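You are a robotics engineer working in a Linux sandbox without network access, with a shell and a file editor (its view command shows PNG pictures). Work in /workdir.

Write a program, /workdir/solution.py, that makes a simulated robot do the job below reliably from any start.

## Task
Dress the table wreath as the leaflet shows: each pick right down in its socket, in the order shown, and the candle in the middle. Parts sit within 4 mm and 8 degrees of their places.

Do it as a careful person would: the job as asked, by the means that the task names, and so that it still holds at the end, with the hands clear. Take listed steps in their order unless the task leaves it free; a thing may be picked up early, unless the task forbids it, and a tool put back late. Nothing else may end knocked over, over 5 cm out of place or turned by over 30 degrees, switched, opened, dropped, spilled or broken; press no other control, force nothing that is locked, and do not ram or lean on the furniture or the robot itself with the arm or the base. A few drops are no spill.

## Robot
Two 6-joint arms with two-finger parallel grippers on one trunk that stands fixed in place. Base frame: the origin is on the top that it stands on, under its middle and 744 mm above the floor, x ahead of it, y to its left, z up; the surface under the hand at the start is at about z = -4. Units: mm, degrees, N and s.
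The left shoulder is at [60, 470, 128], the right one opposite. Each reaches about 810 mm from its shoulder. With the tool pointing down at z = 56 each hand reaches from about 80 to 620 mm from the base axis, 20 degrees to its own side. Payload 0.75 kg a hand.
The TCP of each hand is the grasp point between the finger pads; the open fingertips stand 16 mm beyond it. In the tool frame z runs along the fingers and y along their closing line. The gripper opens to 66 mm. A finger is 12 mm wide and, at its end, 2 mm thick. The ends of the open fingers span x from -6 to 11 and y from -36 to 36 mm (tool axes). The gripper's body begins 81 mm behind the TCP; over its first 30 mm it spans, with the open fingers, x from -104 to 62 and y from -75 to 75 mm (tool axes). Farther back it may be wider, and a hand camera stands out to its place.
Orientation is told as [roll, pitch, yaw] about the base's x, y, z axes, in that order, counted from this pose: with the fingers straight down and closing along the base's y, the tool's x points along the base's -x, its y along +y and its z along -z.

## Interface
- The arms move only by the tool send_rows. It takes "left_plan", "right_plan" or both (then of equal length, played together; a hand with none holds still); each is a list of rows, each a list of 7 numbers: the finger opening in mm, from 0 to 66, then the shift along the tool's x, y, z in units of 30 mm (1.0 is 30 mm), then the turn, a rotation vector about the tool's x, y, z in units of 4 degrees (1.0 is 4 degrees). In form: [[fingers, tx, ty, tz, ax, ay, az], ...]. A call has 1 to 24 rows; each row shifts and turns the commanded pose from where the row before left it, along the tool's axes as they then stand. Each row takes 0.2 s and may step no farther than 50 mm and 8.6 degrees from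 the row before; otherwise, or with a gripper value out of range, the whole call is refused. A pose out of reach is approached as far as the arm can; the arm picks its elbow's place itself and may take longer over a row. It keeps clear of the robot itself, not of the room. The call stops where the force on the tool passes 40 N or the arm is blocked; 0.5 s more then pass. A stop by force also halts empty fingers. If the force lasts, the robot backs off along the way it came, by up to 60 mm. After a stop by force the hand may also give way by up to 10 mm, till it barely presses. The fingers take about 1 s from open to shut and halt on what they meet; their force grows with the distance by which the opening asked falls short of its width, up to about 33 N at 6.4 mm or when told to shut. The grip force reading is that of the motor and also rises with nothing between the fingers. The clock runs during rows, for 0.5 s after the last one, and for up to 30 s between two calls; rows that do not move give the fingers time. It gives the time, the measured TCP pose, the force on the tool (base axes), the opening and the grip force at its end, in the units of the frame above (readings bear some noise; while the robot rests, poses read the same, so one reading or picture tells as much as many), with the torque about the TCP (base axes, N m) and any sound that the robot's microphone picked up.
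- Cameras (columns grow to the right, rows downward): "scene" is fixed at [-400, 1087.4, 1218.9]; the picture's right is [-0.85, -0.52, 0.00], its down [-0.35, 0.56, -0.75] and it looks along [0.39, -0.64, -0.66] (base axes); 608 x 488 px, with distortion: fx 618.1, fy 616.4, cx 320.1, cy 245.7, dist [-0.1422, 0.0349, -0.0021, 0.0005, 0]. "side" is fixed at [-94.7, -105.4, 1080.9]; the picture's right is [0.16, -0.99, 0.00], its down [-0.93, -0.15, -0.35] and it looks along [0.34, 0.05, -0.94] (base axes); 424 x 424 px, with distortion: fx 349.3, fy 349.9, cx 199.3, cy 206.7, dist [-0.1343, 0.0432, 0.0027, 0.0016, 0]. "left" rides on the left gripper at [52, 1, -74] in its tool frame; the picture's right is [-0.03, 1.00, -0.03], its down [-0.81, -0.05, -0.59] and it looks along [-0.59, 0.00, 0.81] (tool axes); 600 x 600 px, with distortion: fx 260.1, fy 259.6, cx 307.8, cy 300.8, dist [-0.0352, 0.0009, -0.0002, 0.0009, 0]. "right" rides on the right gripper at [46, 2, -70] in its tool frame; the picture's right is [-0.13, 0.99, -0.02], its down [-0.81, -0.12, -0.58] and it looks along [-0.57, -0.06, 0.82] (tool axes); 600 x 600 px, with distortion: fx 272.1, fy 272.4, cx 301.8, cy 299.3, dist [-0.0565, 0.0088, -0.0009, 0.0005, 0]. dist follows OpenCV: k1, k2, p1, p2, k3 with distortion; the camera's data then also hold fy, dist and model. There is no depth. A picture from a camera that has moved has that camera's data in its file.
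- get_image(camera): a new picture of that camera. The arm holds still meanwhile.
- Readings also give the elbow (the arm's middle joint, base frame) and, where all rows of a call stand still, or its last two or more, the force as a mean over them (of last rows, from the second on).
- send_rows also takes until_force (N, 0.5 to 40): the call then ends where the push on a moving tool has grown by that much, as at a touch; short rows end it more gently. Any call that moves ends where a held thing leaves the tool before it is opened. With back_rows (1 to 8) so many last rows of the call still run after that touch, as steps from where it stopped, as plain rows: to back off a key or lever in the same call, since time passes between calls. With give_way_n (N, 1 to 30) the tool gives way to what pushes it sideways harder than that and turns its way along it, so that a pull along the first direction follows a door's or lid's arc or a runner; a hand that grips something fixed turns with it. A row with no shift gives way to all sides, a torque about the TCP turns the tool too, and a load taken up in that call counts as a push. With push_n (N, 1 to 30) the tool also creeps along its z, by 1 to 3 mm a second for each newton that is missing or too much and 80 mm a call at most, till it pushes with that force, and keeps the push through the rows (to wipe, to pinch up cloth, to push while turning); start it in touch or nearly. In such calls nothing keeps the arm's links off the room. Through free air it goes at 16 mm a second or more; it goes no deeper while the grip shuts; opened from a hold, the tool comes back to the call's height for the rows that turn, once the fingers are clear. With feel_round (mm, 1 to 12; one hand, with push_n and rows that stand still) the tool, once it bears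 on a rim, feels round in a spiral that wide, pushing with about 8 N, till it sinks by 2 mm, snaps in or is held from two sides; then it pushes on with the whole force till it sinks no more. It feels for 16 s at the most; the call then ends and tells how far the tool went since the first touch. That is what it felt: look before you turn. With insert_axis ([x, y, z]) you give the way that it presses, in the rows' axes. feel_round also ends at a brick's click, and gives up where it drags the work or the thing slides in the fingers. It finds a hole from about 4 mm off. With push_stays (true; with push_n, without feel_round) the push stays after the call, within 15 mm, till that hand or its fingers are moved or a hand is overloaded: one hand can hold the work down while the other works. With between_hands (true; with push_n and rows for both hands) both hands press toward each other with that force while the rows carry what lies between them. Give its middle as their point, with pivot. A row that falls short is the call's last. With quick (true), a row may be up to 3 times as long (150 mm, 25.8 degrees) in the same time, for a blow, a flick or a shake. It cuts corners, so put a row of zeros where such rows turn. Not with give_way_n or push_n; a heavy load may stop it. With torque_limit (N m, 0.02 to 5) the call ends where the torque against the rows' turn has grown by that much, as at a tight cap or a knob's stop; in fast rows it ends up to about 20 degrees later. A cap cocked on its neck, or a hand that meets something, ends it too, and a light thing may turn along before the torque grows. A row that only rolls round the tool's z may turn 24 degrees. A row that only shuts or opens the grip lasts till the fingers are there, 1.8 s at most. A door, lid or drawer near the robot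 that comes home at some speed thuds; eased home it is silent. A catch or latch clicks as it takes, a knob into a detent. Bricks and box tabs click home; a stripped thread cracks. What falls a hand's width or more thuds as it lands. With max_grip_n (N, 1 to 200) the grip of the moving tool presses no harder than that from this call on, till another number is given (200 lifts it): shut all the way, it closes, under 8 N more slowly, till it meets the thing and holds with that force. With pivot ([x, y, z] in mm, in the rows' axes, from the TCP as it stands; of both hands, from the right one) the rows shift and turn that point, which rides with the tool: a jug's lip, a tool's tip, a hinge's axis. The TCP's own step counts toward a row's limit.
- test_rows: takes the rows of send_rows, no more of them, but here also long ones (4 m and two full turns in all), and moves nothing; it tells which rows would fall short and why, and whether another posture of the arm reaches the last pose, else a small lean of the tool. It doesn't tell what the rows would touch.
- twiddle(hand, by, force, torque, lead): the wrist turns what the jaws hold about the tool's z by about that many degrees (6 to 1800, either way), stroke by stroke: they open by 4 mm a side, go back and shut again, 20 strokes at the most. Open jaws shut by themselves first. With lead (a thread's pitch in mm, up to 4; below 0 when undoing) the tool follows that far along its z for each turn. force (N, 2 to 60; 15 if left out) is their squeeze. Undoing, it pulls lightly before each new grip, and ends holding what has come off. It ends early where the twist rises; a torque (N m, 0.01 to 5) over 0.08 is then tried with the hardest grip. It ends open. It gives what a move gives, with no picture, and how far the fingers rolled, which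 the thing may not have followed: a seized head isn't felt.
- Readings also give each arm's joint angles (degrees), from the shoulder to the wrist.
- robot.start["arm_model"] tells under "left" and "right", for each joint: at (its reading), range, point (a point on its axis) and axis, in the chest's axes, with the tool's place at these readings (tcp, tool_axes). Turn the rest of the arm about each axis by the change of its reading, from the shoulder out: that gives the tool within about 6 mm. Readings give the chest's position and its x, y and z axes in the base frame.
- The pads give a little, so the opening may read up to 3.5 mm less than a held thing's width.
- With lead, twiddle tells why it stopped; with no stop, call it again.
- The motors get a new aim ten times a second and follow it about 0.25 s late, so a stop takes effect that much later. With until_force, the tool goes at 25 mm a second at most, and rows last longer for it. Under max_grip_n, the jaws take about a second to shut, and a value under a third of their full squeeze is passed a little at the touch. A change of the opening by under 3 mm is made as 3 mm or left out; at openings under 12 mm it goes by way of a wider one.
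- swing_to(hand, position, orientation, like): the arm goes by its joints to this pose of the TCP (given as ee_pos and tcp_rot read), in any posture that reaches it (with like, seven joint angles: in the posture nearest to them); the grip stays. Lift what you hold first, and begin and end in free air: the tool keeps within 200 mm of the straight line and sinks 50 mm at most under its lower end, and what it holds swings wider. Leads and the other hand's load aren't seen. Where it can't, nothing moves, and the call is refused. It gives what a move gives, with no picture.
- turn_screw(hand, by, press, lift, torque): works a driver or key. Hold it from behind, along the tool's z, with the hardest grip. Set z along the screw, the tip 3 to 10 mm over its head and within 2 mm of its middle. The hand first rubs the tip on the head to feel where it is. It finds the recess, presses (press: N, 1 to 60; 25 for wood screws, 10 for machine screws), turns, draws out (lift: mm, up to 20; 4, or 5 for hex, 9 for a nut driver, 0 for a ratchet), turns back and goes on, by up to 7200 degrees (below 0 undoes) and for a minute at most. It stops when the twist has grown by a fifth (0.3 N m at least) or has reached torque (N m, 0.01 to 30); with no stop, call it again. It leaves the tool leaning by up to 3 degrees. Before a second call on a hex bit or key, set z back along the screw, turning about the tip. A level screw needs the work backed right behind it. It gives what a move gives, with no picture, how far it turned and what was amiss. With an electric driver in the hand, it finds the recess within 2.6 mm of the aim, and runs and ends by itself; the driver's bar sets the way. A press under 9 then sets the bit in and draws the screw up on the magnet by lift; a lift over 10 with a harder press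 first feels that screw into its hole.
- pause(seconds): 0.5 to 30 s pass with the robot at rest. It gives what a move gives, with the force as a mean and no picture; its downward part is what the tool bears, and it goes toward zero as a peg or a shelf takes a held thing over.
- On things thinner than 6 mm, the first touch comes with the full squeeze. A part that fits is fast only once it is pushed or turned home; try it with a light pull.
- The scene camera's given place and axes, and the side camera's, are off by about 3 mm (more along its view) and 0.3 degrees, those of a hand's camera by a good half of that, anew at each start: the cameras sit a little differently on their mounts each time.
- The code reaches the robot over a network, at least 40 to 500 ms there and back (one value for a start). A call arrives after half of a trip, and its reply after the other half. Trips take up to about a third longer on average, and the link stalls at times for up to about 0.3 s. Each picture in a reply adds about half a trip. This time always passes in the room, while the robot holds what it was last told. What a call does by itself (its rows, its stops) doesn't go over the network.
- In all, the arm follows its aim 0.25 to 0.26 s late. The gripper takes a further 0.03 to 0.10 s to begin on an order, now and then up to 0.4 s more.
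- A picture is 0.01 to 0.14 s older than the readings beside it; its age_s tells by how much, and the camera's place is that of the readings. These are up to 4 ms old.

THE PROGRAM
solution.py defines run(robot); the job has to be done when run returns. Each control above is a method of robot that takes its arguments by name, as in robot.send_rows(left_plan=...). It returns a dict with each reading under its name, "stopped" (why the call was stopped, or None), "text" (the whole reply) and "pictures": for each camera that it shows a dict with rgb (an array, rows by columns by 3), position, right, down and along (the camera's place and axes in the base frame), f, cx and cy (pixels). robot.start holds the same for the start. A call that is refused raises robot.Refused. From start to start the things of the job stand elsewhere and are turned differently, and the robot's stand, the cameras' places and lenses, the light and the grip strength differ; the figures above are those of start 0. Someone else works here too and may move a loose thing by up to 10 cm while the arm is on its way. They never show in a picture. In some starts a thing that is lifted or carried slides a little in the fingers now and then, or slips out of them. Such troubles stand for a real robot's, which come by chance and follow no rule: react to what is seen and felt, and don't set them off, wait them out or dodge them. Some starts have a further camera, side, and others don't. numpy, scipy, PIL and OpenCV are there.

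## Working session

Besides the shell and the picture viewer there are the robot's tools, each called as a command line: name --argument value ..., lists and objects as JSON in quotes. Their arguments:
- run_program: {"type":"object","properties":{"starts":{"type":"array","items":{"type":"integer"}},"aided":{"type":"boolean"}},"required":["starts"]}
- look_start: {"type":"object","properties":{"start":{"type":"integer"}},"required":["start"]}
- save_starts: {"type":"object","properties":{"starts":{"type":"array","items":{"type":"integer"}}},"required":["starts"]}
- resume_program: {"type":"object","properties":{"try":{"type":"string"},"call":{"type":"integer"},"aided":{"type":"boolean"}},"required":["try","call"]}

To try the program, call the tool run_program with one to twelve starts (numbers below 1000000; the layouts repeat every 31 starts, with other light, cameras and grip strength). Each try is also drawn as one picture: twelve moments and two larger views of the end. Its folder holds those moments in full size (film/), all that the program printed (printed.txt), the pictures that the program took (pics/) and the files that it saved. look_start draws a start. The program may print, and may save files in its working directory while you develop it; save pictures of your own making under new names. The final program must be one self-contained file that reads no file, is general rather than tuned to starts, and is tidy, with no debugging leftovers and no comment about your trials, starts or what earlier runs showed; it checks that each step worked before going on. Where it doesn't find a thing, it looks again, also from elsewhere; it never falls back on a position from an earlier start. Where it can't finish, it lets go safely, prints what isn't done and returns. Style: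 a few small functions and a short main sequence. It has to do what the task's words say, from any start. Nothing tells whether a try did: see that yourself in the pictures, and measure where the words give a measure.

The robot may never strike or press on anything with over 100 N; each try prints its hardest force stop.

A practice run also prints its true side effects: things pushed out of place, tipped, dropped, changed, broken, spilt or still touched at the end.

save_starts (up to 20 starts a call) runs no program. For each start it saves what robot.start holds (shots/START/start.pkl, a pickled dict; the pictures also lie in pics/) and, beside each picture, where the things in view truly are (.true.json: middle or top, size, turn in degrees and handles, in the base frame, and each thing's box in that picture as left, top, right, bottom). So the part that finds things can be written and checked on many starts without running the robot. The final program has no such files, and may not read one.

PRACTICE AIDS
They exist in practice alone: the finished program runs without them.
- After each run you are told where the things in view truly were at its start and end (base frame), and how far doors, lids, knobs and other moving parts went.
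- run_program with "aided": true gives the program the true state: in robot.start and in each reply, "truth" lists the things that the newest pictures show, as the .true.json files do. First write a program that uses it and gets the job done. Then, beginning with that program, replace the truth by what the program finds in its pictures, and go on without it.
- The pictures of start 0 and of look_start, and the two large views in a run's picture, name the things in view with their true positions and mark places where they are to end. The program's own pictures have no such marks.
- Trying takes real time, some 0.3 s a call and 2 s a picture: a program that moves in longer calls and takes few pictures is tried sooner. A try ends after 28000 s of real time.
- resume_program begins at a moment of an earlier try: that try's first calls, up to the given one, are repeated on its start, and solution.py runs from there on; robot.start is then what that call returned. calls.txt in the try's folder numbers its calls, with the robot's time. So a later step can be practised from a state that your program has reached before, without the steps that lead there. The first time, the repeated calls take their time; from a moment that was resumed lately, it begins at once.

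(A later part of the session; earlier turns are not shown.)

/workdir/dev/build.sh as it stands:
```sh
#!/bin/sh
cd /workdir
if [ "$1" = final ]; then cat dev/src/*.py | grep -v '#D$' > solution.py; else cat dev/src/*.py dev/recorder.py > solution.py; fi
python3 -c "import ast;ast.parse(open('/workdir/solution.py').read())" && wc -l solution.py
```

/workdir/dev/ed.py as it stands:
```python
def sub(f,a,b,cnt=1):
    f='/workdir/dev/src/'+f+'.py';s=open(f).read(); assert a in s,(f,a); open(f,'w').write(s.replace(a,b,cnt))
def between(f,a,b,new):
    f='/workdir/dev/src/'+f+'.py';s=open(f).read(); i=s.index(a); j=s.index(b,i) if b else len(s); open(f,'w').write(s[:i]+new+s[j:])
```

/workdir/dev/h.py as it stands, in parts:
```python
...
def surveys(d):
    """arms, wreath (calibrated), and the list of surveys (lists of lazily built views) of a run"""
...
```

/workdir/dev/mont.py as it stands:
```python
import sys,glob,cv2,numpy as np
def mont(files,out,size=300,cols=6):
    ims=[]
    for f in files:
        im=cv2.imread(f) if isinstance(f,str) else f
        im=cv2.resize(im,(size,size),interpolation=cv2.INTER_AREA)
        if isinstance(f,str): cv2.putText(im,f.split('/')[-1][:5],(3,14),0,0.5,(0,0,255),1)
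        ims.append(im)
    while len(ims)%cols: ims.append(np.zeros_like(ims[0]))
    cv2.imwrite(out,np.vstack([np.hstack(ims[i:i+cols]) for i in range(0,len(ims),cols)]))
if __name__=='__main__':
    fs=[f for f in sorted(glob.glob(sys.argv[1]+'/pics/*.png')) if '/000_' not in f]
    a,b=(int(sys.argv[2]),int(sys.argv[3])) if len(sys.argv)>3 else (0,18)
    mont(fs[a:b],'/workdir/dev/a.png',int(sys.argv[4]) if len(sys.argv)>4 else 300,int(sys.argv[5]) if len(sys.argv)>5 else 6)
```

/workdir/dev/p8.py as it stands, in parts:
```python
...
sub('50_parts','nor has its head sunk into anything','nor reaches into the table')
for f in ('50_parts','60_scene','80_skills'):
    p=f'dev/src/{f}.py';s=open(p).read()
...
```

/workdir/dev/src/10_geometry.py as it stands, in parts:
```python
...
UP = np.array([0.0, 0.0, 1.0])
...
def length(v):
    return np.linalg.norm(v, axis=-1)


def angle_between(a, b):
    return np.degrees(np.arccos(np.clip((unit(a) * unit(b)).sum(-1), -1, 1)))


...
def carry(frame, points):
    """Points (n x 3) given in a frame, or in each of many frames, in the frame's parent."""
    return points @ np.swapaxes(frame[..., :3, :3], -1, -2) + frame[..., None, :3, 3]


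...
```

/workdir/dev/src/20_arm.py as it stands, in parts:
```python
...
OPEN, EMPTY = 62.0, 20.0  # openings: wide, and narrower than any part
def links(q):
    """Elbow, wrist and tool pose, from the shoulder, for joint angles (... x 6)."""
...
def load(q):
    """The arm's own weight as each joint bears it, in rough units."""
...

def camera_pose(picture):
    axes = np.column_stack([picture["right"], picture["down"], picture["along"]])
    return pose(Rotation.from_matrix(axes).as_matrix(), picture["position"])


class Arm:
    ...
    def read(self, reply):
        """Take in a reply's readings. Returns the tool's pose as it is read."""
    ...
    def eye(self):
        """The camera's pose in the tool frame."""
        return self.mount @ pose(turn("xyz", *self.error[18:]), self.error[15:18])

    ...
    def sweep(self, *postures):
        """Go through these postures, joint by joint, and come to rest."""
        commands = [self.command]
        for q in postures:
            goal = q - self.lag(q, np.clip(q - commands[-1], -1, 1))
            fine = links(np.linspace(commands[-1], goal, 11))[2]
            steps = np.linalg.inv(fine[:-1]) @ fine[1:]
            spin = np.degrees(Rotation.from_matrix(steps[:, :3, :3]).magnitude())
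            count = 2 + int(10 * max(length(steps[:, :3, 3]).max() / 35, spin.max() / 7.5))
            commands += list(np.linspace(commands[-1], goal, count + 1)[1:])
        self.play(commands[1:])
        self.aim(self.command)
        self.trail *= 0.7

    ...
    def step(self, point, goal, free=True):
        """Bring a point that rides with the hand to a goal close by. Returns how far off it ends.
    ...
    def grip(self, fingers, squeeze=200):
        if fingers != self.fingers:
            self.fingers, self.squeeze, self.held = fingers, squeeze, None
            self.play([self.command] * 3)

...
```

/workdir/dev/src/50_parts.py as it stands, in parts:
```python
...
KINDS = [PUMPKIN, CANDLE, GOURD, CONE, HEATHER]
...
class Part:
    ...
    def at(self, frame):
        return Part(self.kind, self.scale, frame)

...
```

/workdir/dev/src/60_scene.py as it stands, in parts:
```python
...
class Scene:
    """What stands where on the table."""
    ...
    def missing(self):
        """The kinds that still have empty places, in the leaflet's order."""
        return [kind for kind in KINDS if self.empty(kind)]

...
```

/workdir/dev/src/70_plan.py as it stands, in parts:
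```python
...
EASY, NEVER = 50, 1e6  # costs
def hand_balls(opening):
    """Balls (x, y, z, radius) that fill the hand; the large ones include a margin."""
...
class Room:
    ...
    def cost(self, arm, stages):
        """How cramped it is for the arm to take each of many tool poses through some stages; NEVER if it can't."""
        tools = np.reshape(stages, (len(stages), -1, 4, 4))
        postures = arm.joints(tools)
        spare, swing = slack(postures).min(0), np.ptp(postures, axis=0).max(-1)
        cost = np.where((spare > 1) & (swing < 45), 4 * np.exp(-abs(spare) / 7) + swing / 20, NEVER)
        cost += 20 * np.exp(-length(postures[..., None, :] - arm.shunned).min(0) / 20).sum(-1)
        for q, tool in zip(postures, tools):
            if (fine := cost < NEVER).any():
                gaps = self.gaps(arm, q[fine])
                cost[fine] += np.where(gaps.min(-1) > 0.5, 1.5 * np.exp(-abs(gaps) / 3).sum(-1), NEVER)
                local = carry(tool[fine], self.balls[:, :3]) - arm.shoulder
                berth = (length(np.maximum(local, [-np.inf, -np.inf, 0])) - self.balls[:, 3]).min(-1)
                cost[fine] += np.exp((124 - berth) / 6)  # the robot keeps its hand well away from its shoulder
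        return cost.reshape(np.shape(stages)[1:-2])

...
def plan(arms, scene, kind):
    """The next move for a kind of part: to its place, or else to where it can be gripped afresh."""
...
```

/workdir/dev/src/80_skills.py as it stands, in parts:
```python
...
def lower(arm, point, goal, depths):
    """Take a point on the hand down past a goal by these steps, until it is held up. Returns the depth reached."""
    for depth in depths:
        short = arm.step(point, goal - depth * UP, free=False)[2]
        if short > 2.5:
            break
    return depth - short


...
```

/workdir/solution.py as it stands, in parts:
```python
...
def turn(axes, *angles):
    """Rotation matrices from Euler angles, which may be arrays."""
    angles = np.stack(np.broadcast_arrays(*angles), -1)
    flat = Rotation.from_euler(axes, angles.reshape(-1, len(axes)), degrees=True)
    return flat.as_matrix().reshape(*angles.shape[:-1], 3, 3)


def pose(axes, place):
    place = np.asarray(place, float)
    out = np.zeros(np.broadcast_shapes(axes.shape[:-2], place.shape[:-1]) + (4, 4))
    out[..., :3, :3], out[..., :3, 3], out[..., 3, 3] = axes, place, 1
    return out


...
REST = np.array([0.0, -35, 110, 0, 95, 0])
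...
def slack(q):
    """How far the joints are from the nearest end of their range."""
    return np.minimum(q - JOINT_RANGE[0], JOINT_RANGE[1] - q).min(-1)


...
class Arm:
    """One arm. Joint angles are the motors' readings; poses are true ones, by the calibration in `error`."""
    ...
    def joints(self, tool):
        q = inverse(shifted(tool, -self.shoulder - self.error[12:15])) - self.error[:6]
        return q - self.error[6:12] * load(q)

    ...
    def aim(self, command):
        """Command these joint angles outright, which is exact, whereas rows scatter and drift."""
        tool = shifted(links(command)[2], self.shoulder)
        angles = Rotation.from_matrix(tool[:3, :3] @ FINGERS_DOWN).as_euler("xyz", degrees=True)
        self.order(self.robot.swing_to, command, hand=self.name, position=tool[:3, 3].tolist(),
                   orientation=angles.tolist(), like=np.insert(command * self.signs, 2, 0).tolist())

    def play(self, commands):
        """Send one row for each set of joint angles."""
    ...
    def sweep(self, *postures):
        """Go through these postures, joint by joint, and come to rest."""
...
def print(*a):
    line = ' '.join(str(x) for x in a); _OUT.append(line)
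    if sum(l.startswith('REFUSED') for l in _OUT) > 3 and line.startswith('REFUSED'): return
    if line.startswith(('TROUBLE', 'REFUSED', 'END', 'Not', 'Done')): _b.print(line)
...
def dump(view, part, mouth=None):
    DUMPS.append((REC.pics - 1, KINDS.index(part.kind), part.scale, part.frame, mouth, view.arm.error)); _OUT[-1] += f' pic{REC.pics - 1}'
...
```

View /workdir/dev/a.png

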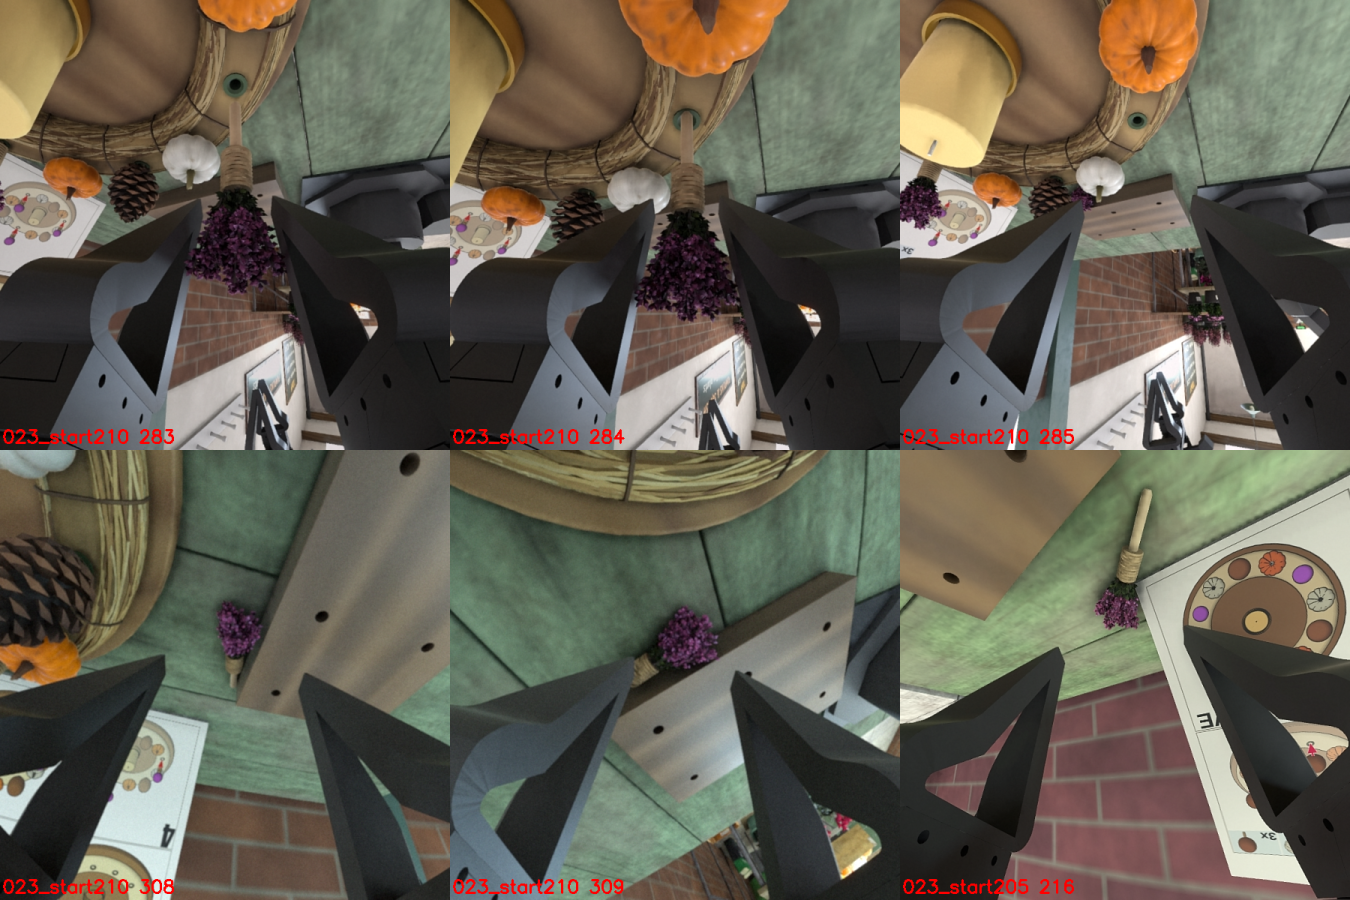

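```bash
cd /workdir; cat dev/src/10_*.py dev/src/20_*.py | grep -v '#D$' > solution.py; cat >> solution.py <<'E'
import pickle
def run(robot):
    arm=Arm(robot,"left");arm.sweep(REST);out=[]
    S=arm.shoulder*[1,1,0]
    for z,lean,spin in [(45,33,0),(45,54,0),(75,33,0),(45,0,0),(45,30,90),(45,30,180)]:
        for heading in (0,45,90,120,150,179,-135,-90):
            T=lambda r,z:pose(turn("ZYZ",heading,180-lean,spin),S+[r,0,z])
            rs=[r for r in np.arange(220,100,-4) if slack(arm.joints(T(r,z)))>1 and slack(arm.joints(T(r,z+80)))>1]
            if len(rs)<2 or rs[0]<160: continue
            row=[z,lean,spin,heading]
            try:
                arm.sweep(arm.joints(T(rs[0],z+80)),arm.joints(T(rs[0],z)))
                last=None
                for r in rs:
                    try: arm.aim(arm.joints(T(r,z)));last=r
                    except Trouble as t: row+=['swing',int(r),str(t)[:20]];out.append(('swing',arm.joints(T(r,z)),arm.joints(T(r+4,z))));break
                else: row+=['all',int(r)]
                for r in [r for r in rs if r<last][:6]:
                    try: arm.play([arm.joints(T(r,z))])
                    except Trouble as t: row+=['rows',int(r),str(t)[:60]];out.append(('rows',arm.joints(T(r,z)),arm.joints(T(r+4,z))));break
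                else: row+=['rows ok',int(r)]
            except Exception as t: row+=['X',str(t)[:50]]
            print(row)
            for q in (arm.joints(T(rs[0],z+80)),REST):
                with suppress(Trouble): arm.sweep(q)
    pickle.dump(out,open('keep.pkl','wb'))
E
```

```text
(no output)
```

run_program --starts '[16]' --aided true

```text
start 16: the program ran to its end; ended at 1131 s after 928 calls; force stops 1, the hardest at 43 N; side effects: none; picture: runs/024_start16/film.png
truly, at the start (base frame, mm): straw wreath middle [354.0, 3.0, 20.0], turned -91.0 degrees; pumpkin pick middle [280.0, -399.0, 28.0], turned 158.0 degrees; pine cone pick middle [99.0, -101.0, 12.0], turned -41.0 degrees; gourd pick middle [266.0, -273.0, 33.0], turned -138.0 degrees; heather pick middle [470.0, -254.0, 8.0], turned 85.0 degrees; pumpkin pick middle [358.0, 301.0, 32.0], turned 111.0 degrees; pine cone pick middle [367.0, 227.0, 40.0], turned -89.0 degrees; gourd pick middle [427.0, 310.0, 33.0], turned -4.0 degrees; heather pick middle [497.0, 209.0, 8.0], turned 169.0 degrees; pumpkin pick middle [411.0, -371.0, 28.0], turned 178.0 degrees; pine cone pick middle [213.0, -185.0, 40.0], turned 179.0 degrees; gourd pick middle [297.0, 219.0, 33.0], turned 175.0 degrees; heather pick middle [280.0, -198.0, 45.0], turned -22.0 degrees; pillar candle middle [304.0, 370.0, 34.0], turned 38.0 degrees; pick holder middle [274.0, -237.0, 10.0], turned -102.0 degrees; leaflet middle [621.0, 11.0, 121.0], turned -103.0 degrees
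truly, at the end (base frame, mm): straw wreath middle [354.0, 3.0, 20.0], turned -91.0 degrees; pumpkin pick middle [280.0, -399.0, 28.0], turned 158.0 degrees; pine cone pick middle [99.0, -101.0, 12.0], turned -41.0 degrees; gourd pick middle [266.0, -273.0, 33.0], turned -138.0 degrees; heather pick middle [470.0, -254.0, 8.0], turned 85.0 degrees; pumpkin pick middle [358.0, 301.0, 32.0], turned 111.0 degrees; pine cone pick middle [367.0, 227.0, 40.0], turned -89.0 degrees; gourd pick middle [427.0, 310.0, 33.0], turned -4.0 degrees; heather pick middle [497.0, 209.0, 8.0], turned 169.0 degrees; pumpkin pick middle [411.0, -371.0, 28.0], turned 178.0 degrees; pine cone pick middle [213.0, -185.0, 40.0], turned 179.0 degrees; gourd pick middle [297.0, 219.0, 33.0], turned 175.0 degrees; heather pick middle [280.0, -198.0, 45.0], turned -22.0 degrees; pillar candle middle [278.0, 355.0, 18.0], turned 79.0 degrees; pick holder middle [274.0, -237.0, 10.0], turned -102.0 degrees; pick holder middle [362.0, 264.0, 10.0], turned -83.0 degrees
 arm fell short']
[75, 33, 0, 45, 'swing', 164, 'a move was refused (', 'rows', 160, 'the arm fell short']
[75, 33, 0, 90, 'swing', 156, 'a move was refused (', 'rows', 152, 'the arm fell short']
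[75, 33, 0, 120, 'swing', 144, 'a move was refused (', 'rows', 144, 'the arm fell short']
[75, 33, 0, 150, 'all', 192, 'rows ok', 192]
[75, 33, 0, -135, 'swing', 144, 'a move was refused (', 'rows', 140, 'the arm fell short']
[75, 33, 0, -90, 'swing', 160, 'a move was refused (', 'rows', 156, 'the arm fell short']
[45, 0, 0, 0, 'swing', 128, 'a move was refused (', 'rows', 128, 'the arm fell short']
[45, 0, 0, 45, 'swing', 164, 'a move was refused (', 'rows', 160, 'the arm fell short']
[45, 0, 0, 90, 'swing', 164, 'a move was refused (', 'rows', 160, 'the arm fell short']
[45, 0, 0, 120, 'swing', 164, 'a move was refused (', 'rows', 160, 'the arm fell short']
[45, 0, 0, 150, 'swing', 152, 'a move was refused (', 'rows', 148, 'the arm fell short']
[45, 0, 0, -135, 'swing', 164, 'a move was refused (', 'rows', 164, 'the arm fell short']
[45, 0, 0, -90, 'swing', 164, 'a move was refused (', 'rows', 164, 'the arm fell short']
[45, 30, 90, 0, 'swing', 216, 'a move was refused (', 'rows', 216, 'the arm fell short']
[45, 30, 90, 45, 'swing', 184, 'a move was refused (', 'rows', 180, 'the arm fell short']
[45, 30, 90, 90, 'swing', 128, 'a move was refused (', 'rows', 124, 'the arm fell short']
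[45, 30, 90, 120, 'swing', 140, 'a move was refused (', 'rows', 136, 'the arm fell short']
[45, 30, 90, 150, 'swing', 144, 'a move was refused (', 'rows', 144, 'the arm fell short']
[45, 30, 90, 179, 'swing', 144, 'a move was refused (', 'rows', 140, 'the arm fell short']
[45, 30, 90, -135, 'swing', 140, 'a move was refused (', 'rows', 136, 'the arm fell short']
[45, 30, 90, -90, 'swing', 128, 'a move was refused (', 'rows', 124, 'the arm fell short']
[45, 30, 180, 45, 'swing', 196, 'a move was refused (', 'rows', 192, 'the arm fell short']
[45, 30, 180, 90, 'swing', 164, 'a move was refused (', 'rows', 160, 'the arm fell short']
[45, 30, 180, 120, 'swing', 156, 'a move was refused (', 'rows', 152, 'the arm fell short']
[45, 30, 180, 150, 'swing', 140, 'a move was refused (', 'rows', 136, 'the arm fell short']
[45, 30, 180, 179, 'swing', 124, 'a move was refused (', 'rows', 120, 'the arm fell short']
[45, 30, 180, -135, 'swing', 144, 'a move was refused (', 'rows', 144, 'the arm fell short']
[45, 30, 180, -90, 'swing', 164, 'a move was refused (', 'rows', 164, 'the arm fell short']
```

```bash
cd /workdir; dev/build.sh; cut -c1-90 runs/024_start16/printed.txt | head -17; cat > dev/t22.py <<'E'
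exec(open('/workdir/dev/h.py').read())
K=[k for k in pickle.load(open('/workdir/runs/024_start16/keep.pkl','rb')) if k[0]=='swing']
bad=[k[1] for k in K];ok=[k[2] for k in K];n0=len(bad);allok=[]
for f in sorted(glob.glob('/workdir/runs/0[12]*/log.pkl')):
    L=pickle.load(open(f,'rb'))
    for n,kw,o in L:
        if n=='swing_to' and 'like' in kw:
            s=1 if kw['hand']=='left' else -1;q=np.delete(kw['like'],2)*[-s,1,1,-s,1,-s]
            if isinstance(o,str):
                if 'no way' in o: bad.append(q)
            elif length(links(q)[2][:2,3])<260: allok.append(q)
bad=np.array(bad);ok=np.array(ok+allok);print(len(bad),len(ok))
pickle.dump((bad,ok,n0),open('/workdir/dev/keep.pkl','wb'))
B=hand_balls(62)
def old(q):
    local=carry(links(q)[2],B[:,:3]);return (length(np.maximum(local,[-np.inf,-np.inf,0]))-B[:,3]).min(-1)
print(old(bad).round());print(np.sort(old(ok))[:60].round())
E
python3 dev/t22.py
```

```text
1255 solution.py
[45, 33, 0, 0, 'swing', 204, 'a move was refused (', 'rows', 200, 'the arm fell short']
[45, 33, 0, 45, 'swing', 184, 'a move was refused (', 'rows', 180, 'the arm fell short']
[45, 33, 0, 90, 'swing', 164, 'a move was refused (', 'rows', 160, 'the arm fell short']
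[45, 33, 0, 120, 'swing', 152, 'a move was refused (', 'rows', 152, 'the arm fell short']
[45, 33, 0, -135, 'swing', 144, 'a move was refused (', 'rows', 144, 'the arm fell short']
[45, 33, 0, -90, 'swing', 164, 'a move was refused (', 'rows', 164, 'the arm fell short']
[45, 54, 0, 45, 'swing', 212, 'a move was refused (', 'rows', 212, 'the arm fell short']
[45, 54, 0, 90, 'X', 'stopped in row 22 (left hand): the force on the to']
[45, 54, 0, 120, 'all', 148, 'rows ok', 148]
[45, 54, 0, -135, 'all', 196, 'rows ok', 196]
[45, 54, 0, -90, 'swing', 172, 'a move was refused (', 'rows', 168, 'the arm fell short']
[75, 33, 0, 0, 'swing', 156, 'a move was refused (', 'rows', 152, 'the arm fell short']
[75, 33, 0, 45, 'swing', 164, 'a move was refused (', 'rows', 160, 'the arm fell short']
[75, 33, 0, 90, 'swing', 156, 'a move was refused (', 'rows', 152, 'the arm fell short']
[75, 33, 0, 120, 'swing', 144, 'a move was refused (', 'rows', 144, 'the arm fell short']
[75, 33, 0, 150, 'all', 192, 'rows ok', 192]
[75, 33, 0, -135, 'swing', 144, 'a move was refused (', 'rows', 140, 'the arm fell short']
54 2567
[ 82.  84.  84. 106. 108.  84.  95. 103.  50.  67.  82.  98. 108.  85.  58. 106.  79.  80.  55.  86.  79.  95. 101.  68. 107. 108. 107. 100.  34.  87.  88. 113. 113. 101. 111.  88.  85.
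  86.  85.  86.  85.  93.  93.  92.  93.  94. 113. 109. 100. 101. 104.  99. 100. 109.]
[ 36.  54.  58.  62.  71.  71.  83.  83.  84.  85.  85.  88.  88.  88.  89.  89.  91.  92.  92.  93.  94.  94.  94.  94.  95.  95.  95.  95.  97.  97.  97.  97.  97.  98.  98.  98.  98.
  99.  99.  99. 102. 102. 102. 104. 104. 104. 105. 105. 106. 107. 107. 107. 107. 107. 107. 107. 107. 108. 108. 108.]
```

```bash
cd /workdir; cat > /tmp/k.py <<'E'
exec(open('/workdir/dev/h.py').read())
bad,ok,n0=pickle.load(open('/workdir/dev/keep.pkl','rb'))
Tb,To=links(bad)[2],links(ok)[2]
To=To[length(To[:,:2,3])<225]
def gap(x,T,sym):
    B=x[2:].reshape(-1,4)
    if sym: B=np.vstack([B,B*[1,-1,1,1]])
    l=carry(T,B[:,:3]);l[...,2]-=np.clip(l[...,2],x[0],x[1])
    return (length(l)-B[:,3]).min(-1)
def res(x,sym): return np.r_[np.maximum(gap(x,Tb,sym)+.3,0),np.minimum(gap(x,To,sym)-.3,0),0.1*(gap(x,Tb[:n0],sym)+2)]
rng=np.random.default_rng(1)
for K,sym in [(1,1),(2,1),(3,1)]:
    best=None
    for t in range(14):
        x=np.r_[-128,0,np.c_[rng.uniform([-40,0,-150],[40,70,10],(K,3)),np.full(K,115)].ravel()]
        r=least_squares(res,x,args=(sym,),loss='soft_l1',max_nfev=60)
        if best is None or r.cost<best.cost: best=r
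    print(K,best.cost,best.x[:2],best.x[2:].reshape(-1,4).round().tolist());print(gap(best.x,Tb,sym).round());print(np.sort(gap(best.x,To,sym))[:20].round())
E
time python3 /tmp/k.py
```

```text
1 200.2236309223107 [-128.    -97.13] [[0.0, 20.0, -45.0, 161.0]]
[ 27.  -0.  -6.  -2.  -1.  -6.  16.   1.  -5.  -5.  -0.   4.  11.   3. -19.   1.  -5.  -2.  -6.   1.  -5.  20.   3. -20.  -5.   0.   1.  -4. -20.  13.  -6.   1.   0.  -4.  -3.  -6.  -1.
   0.  -2.  -0.  -1.  -8.  -8.  -8.  -8.  -8.  11.  11.  -3.   4.   5.  -4.  -3.   3.]
[-17. -16. -15.  -2.  -2.  -2.  -2.  -2.  -2.  -2.  -2.  -2.  -2.  -1.  -1.  -1.  -1.  -1.  -1.  -0.]
2 70.85769786092557 [-128.    -83.34] [[2.0, 29.0, -10.0, 132.0], [-4.0, 31.0, -81.0, 159.0]]
[ 22.  -8.  -3.   0.  -1.  -3.  -3.   4.  -3.  -8.   0.  -2.   4.   4.  -3.   9.  -3.  -1.  -1.   3.  -3.  -1.  -1.  -3.  -1.  -4.  -6.  -2.  -7.  -0.  -3.   2.  -1.  -2.  -4.  -3.  -9.
  -8. -10.  -9.  -9.  -4.  -4.  -4.  -4.  -4.   6.   3.  -9.  -5.  -2. -11.  -9.  -1.]
[-5. -5. -4. -2. -2. -1. -0. -0. -0. -0. -0.  0.  0.  0.  0.  0.  0.  0.  0.  0.]
3 35.94891998029531 [-128.   -78.7] [[3.0, 30.0, -13.0, 133.0], [73.0, 45.0, -130.0, 108.0], [-11.0, 41.0, -80.0, 148.0]]
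[ -2.  -1.  -3.   0.  -0.  -3.  -2.   4.  -1.  -0.  -1.  -3.   4.   3.  -4.  10.  -4.  -3.  -2.   1.  -4.  -1.  -2.  -4.  -2.  -5.  -6.  -2.  -3.  -3.  -3.   1.  -1.  -2.  -4.  -3. -10.
  -9. -11. -10. -10.  -4.  -4.  -4.  -4.  -4.   6.   3.  -9.  -5.  -2. -10.  -9.  -1.]
[-2. -2. -1. -1. -0. -0. -0. -0. -0. -0. -0. -0. -0. -0.  0.  0.  0.  0.  0.  0.]
real	0m7.597s
user	0m14.199s
sys	0m0.076s
```

```bash
cd /workdir; cat > /tmp/k.py <<'E'
exec(open('/workdir/dev/h.py').read())
bad,ok,n0=pickle.load(open('/workdir/dev/keep.pkl','rb'))
Tb,To=links(bad)[2],links(ok)[2]
To=To[length(To[:,:2,3])<225]
def gap(x,T):
    B=x[6:].reshape(-1,4)
    B=np.vstack([B,B*[1,-1,1,1]])
    l=carry(T,B[:,:3])-[x[4],0,0];r=length(l[...,:2])
    base=np.hypot(np.maximum(r-x[0],0),np.maximum(l[...,2]-x[1],0))
    top=np.hypot(r,np.maximum(l[...,2]-x[3],0))-x[2]
    return (np.minimum(base,top)-B[:,3]).min(-1)
def res(x): return np.r_[np.maximum(gap(x,Tb)+.3,0),np.minimum(gap(x,To)-.3,0),0.1*(gap(x,Tb[:n0])+2)]
rng=np.random.default_rng(1)
for K in (2,3,4):
    best=None
    for t in range(40):
        x=np.r_[rng.uniform([0,-100,0,-20],[90,-50,50,30]),0,0,np.c_[rng.uniform([-40,0,-150],[60,70,10],(K,3)),np.full(K,50)].ravel()];x[9::4]=125-x[0];x[2]=x[0]-rng.uniform(10,50)
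        r=least_squares(res,x,loss='soft_l1',max_nfev=60)
        if best is None or r.cost<best.cost: best=r
    print(K,best.cost,best.x[:6],best.x[6:].reshape(-1,4).round().tolist());print(gap(best.x,Tb).round());print(np.sort(gap(best.x,To))[:20].round())
B=hand_balls(62)
def gap(x,T):
    l=carry(T,B[:,:3]);r=length(l[...,:2])
    return (np.hypot(np.maximum(r-x[0],0),np.maximum(l[...,2]-x[1],0))-B[:,3]*x[3]-x[2]).min(-1)
best=min((least_squares(res,[R,H,110-R,1],loss='soft_l1') for R in (0,40,80) for H in (-120,-90,-60)),key=lambda r:r.cost)
print(best.cost,best.x);print(gap(best.x,Tb).round());print(np.sort(gap(best.x,To))[:20].round())
E
time python3 /tmp/k.py
```

```text
2 65.4322832394963 [ 54.74 -63.18  17.48  -9.76   1.39   0.  ] [[2.0, 30.0, -14.0, 76.0], [-3.0, 29.0, -80.0, 101.0]]
[ 19.  -9.  -3.   0.  -0.  -3.  -4.   3.  -1.  -3.  -3.  -5.   3.   1.  -3.   8.  -2.  -0.  -1.   4.  -2.  -0.  -3.  -5.  -3.  -5.  -7.  -3. -10.   0.  -3.   2.   0.  -1.  -4.  -3. -10.
  -9. -11. -10. -10.  -2.  -3.  -3.  -3.  -2.   5.   3.  -9.  -5.  -2. -10.  -9.   0.]
[-6. -5. -3. -3. -1. -1. -1. -1. -1. -0. -0. -0. -0. -0. -0. -0.  0.  0.  0.  1.]
3 33.64692487367242 [ 33.8  -78.14  10.93 -19.22   1.21  -0.  ] [[-15.0, 49.0, -75.0, 108.0], [58.0, 51.0, -171.0, 84.0], [2.0, 29.0, -12.0, 98.0]]
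[ -2.  -2.  -2.  -0.  -1.  -2.  -1.   3.  -0.  -3.  -3.  -2.   4.   0.  -4.  10.  -4.  -5.   0.   1.  -4.  -0.  -2.  -4.  -2.  -4.  -6.  -3.  -4.  -3.  -3.   1.  -1.  -2.  -4.  -3.  -7.
  -6.  -8.  -6.  -7.  -3.  -3.  -3.  -3.  -3.   5.   4.  -9.  -4.  -1. -10.  -9.  -0.]
[-2. -2. -1. -1. -0. -0. -0. -0. -0. -0. -0.  0.  0.  0.  0.  0.  0.  0.  0.  0.]
4 20.113208408966653 [ 34.97 -72.97 -24.51   8.12   1.69  23.36] [[53.0, 32.0, -108.0, 87.0], [-13.0, 44.0, -75.0, 109.0], [1.0, 25.0, -3.0, 93.0], [15.0, 48.0, -28.0, 86.0]]
[  0.  -3.  -3.   3.  -0.  -3.  -0.   2.  -2.  -4.  -3.  -3.   3.   0.  -1.   1.  -4.  -4.  -1.   1.  -4.   0.   0.  -1.  -0.  -3.  -6.  -2.  -3.  -4.  -4.  -3.  -0.  -3.  -4.  -4.  -7.
  -7.  -8.  -7.  -7.   0.  -0.  -0.  -0.   0.   3.   3.  -9.  -5.  -4. -10.  -9.  -2.]
[-3. -2. -1. -1. -1. -0. -0. -0. -0. -0. -0. -0. -0. -0.  0.  0.  0.  0.  0.  0.]
6.024275691876877 [132.31 -17.1   -0.63   0.04]
[-0.  0.  0.  0.  0.  0. -0. -0.  0.  0.  0.  0.  0.  0.  0.  0.  0.  0.  0.  0.  0. -0. -0.  0.  0.  0.  0.  0.  0.  0.  0.  0.  0.  0.  0.  0.  0.  0.  0.  0.  0.  0.  0.  0.  0.  0.  0.
  0.  0.  0.  0.  0.  0.  0.]
[-0. -0. -0. -0.  0.  0.  0.  0.  0.  0.  0.  0.  0.  0.  0.  0.  0.  0.  0.  0.]
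real	1m35.803s
user	2m58.849s
sys	0m3.381s
```

```bash
cd /workdir; cat > /tmp/e.py <<'E'
exec(open('/workdir/dev/ed.py').read())
sub('20_arm','''def camera_pose(''','''def berth(q):
    """How much nearer to its own base the robot would let the hand come."""
    points = np.array([(x, side * y, z) for x, y, z in ((3, 30, -13), (73, 45, -130), (-11, 41, -80)) for side in (1, -1)])
    over_base = np.maximum(carry(links(q)[2], points) + 79 * UP, [-np.inf, -np.inf, 0])
    return (length(over_base) - np.repeat([133, 108, 148], 2)).min(-1)


def camera_pose(''')
between('70_plan','        for q, tool in zip(postures, tools):','        return cost.reshape','''        for q in postures:
            if (fine := cost < NEVER).any():
                gaps = self.gaps(arm, q[fine])
                cost[fine] += np.where(gaps.min(-1) > 0.5, 1.5 * np.exp(-abs(gaps) / 3).sum(-1), NEVER)
                cost[fine] += 40 * np.exp(-berth(q[fine]) / 4)
''')
E
python3 /tmp/e.py; sed -n 33,50p dev/src/70_plan.py
cat > dev/t23.py <<'E'
"""offline planning on first surveys of runs"""
exec(open('/workdir/dev/h.py').read())
import builtins;print=lambda *a:None
def scene_of(d,k=0):
    arms,W,S,view=surveys(d);f=f'/workdir/runs/{d}/scene{k}.pkl'
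    if os.path.exists(f):
        sc=pickle.load(open(f,'rb'))
        for p in sc.parts: p.kind=[k for k in KINDS if k.name==p.kind.name][0]
    else: sc=Scene(W,[view(i) for i in range(S[k],S[k]+22)]);pickle.dump(sc,open(f,'wb'))
    return arms,sc
if __name__=='__main__' and sys.argv[0].endswith('t23.py'):
  for d in sys.argv[1:]:
    arms,sc=scene_of(d);s=d;t0=time.time();fails=0
    while sc.missing() and fails<4:
        kind=sc.missing()[0]
        try: m=plan(arms,sc,kind)
        except Trouble as e: s+=' | FAIL';fails+=1;continue
        b=berth(m.arm.joints(m.part.frame@m.grip))
        s+=f' | {kind.name[:2]} {m.arm.name[0]}{m.place} l{angle_between(m.grip[:3,2],-UP):.0f} c{m.cost:.0f}{"N" if m.opening<OPEN else ""}'+(f' B{b:.0f}' if b<20 else '')
        sc.parts.remove(m.part);sc.parts.append(m.part.at(m.rests[0] if m.place is None else pose(np.eye(3),sc.wreath.seats[m.place])))
    builtins.print(s,'t%.0f'%(time.time()-t0),flush=True)
E
python3 dev/t23.py 023_start192 023_start210 & python3 dev/t23.py 023_start205; wait
```

```text
        elbow, wrist, tool = arm.true_links(q)
        centres = np.concatenate([carry(tool, self.balls[:, :3]), np.linspace(elbow, wrist, 6, axis=-2)], -2)
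        nearest = self.tree.query(centres, eps=0.03, distance_upper_bound=75)[0]
        return np.minimum(nearest, centres[..., 2] - self.table) - np.r_[self.balls[:, 3], [44] * 6]

    def cost(self, arm, stages):
        """How cramped it is for the arm to take each of many tool poses through some stages; NEVER if it can't."""
        tools = np.reshape(stages, (len(stages), -1, 4, 4))
        postures = arm.joints(tools)
        spare, swing = slack(postures).min(0), np.ptp(postures, axis=0).max(-1)
        cost = np.where((spare > 1) & (swing < 45), 4 * np.exp(-abs(spare) / 7) + swing / 20, NEVER)
        cost += 20 * np.exp(-length(postures[..., None, :] - arm.shunned).min(0) / 20).sum(-1)
        for q in postures:
            if (fine := cost < NEVER).any():
                gaps = self.gaps(arm, q[fine])
                cost[fine] += np.where(gaps.min(-1) > 0.5, 1.5 * np.exp(-abs(gaps) / 3).sum(-1), NEVER)
                cost[fine] += 40 * np.exp(-berth(q[fine]) / 4)
        return cost.reshape(np.shape(stages)[1:-2])
023_start192 | pu l8 l33 c2 | pu l4 l33 c2 | pu r0 l33 c5 B18 | ca r12 l27 c13 B9 | go l6 l33 c2 | go r2 l33 c2 | go l10 l33 c3 | pi l5 l33 c1 | pi r1 l33 c2 | pi r9 l33 c2 | he l7 l33 c1 | he r3 l33 c1 | he r11 l33 c2 t20
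023_start205 | pu r0 l33 c1 | pu r8 l33 c2 | pu l4 l33 c4 | ca l12 l27 c44 B2 | go l6 l33 c2 | go r2 l33 c2 | go r10 l33 c2 | pi l5 l33 c2 | pi r9 l39 c5 | pi l1 l39 c5 | he r7 l33 c1 | he lNone l38 c79 | he l3 l33 c2 | he rNone l101 c91 | he r11 l33 c2 t23
023_start210 | pu r0 l33 c2 | pu l8 l33 c3 | pu lNone l53 c67 B15 | pu l4 l54 c5 | ca l12 l33 c1 | go r10 l33 c2 | go l6 l33 c2 | go r2 l39 c3 | pi l1 l33 c2 | pi l5 l33 c2 | pi r9 l46 c5 | he r11 l33 c1 | he l3 l33 c1 | he r7 l33 c2 t24
```

```bash
cd /workdir; cat > /tmp/e.py <<'E'
exec(open('/workdir/dev/ed.py').read())
sub('80_skills','''        short = arm.step(point, goal - depth * UP, free=False)[2]
        if short > 2.5:
            break
    return depth - short
''','''        off = arm.step(point, goal - depth * UP, free=False)
        if off[2] > 2.5:
            arm.step(point, goal - depth * UP + off, free=False)  # stop pressing
            break
    return depth - off[2]
''')
E
python3 /tmp/e.py; dev/build.sh
```

```text
1261 solution.py
```

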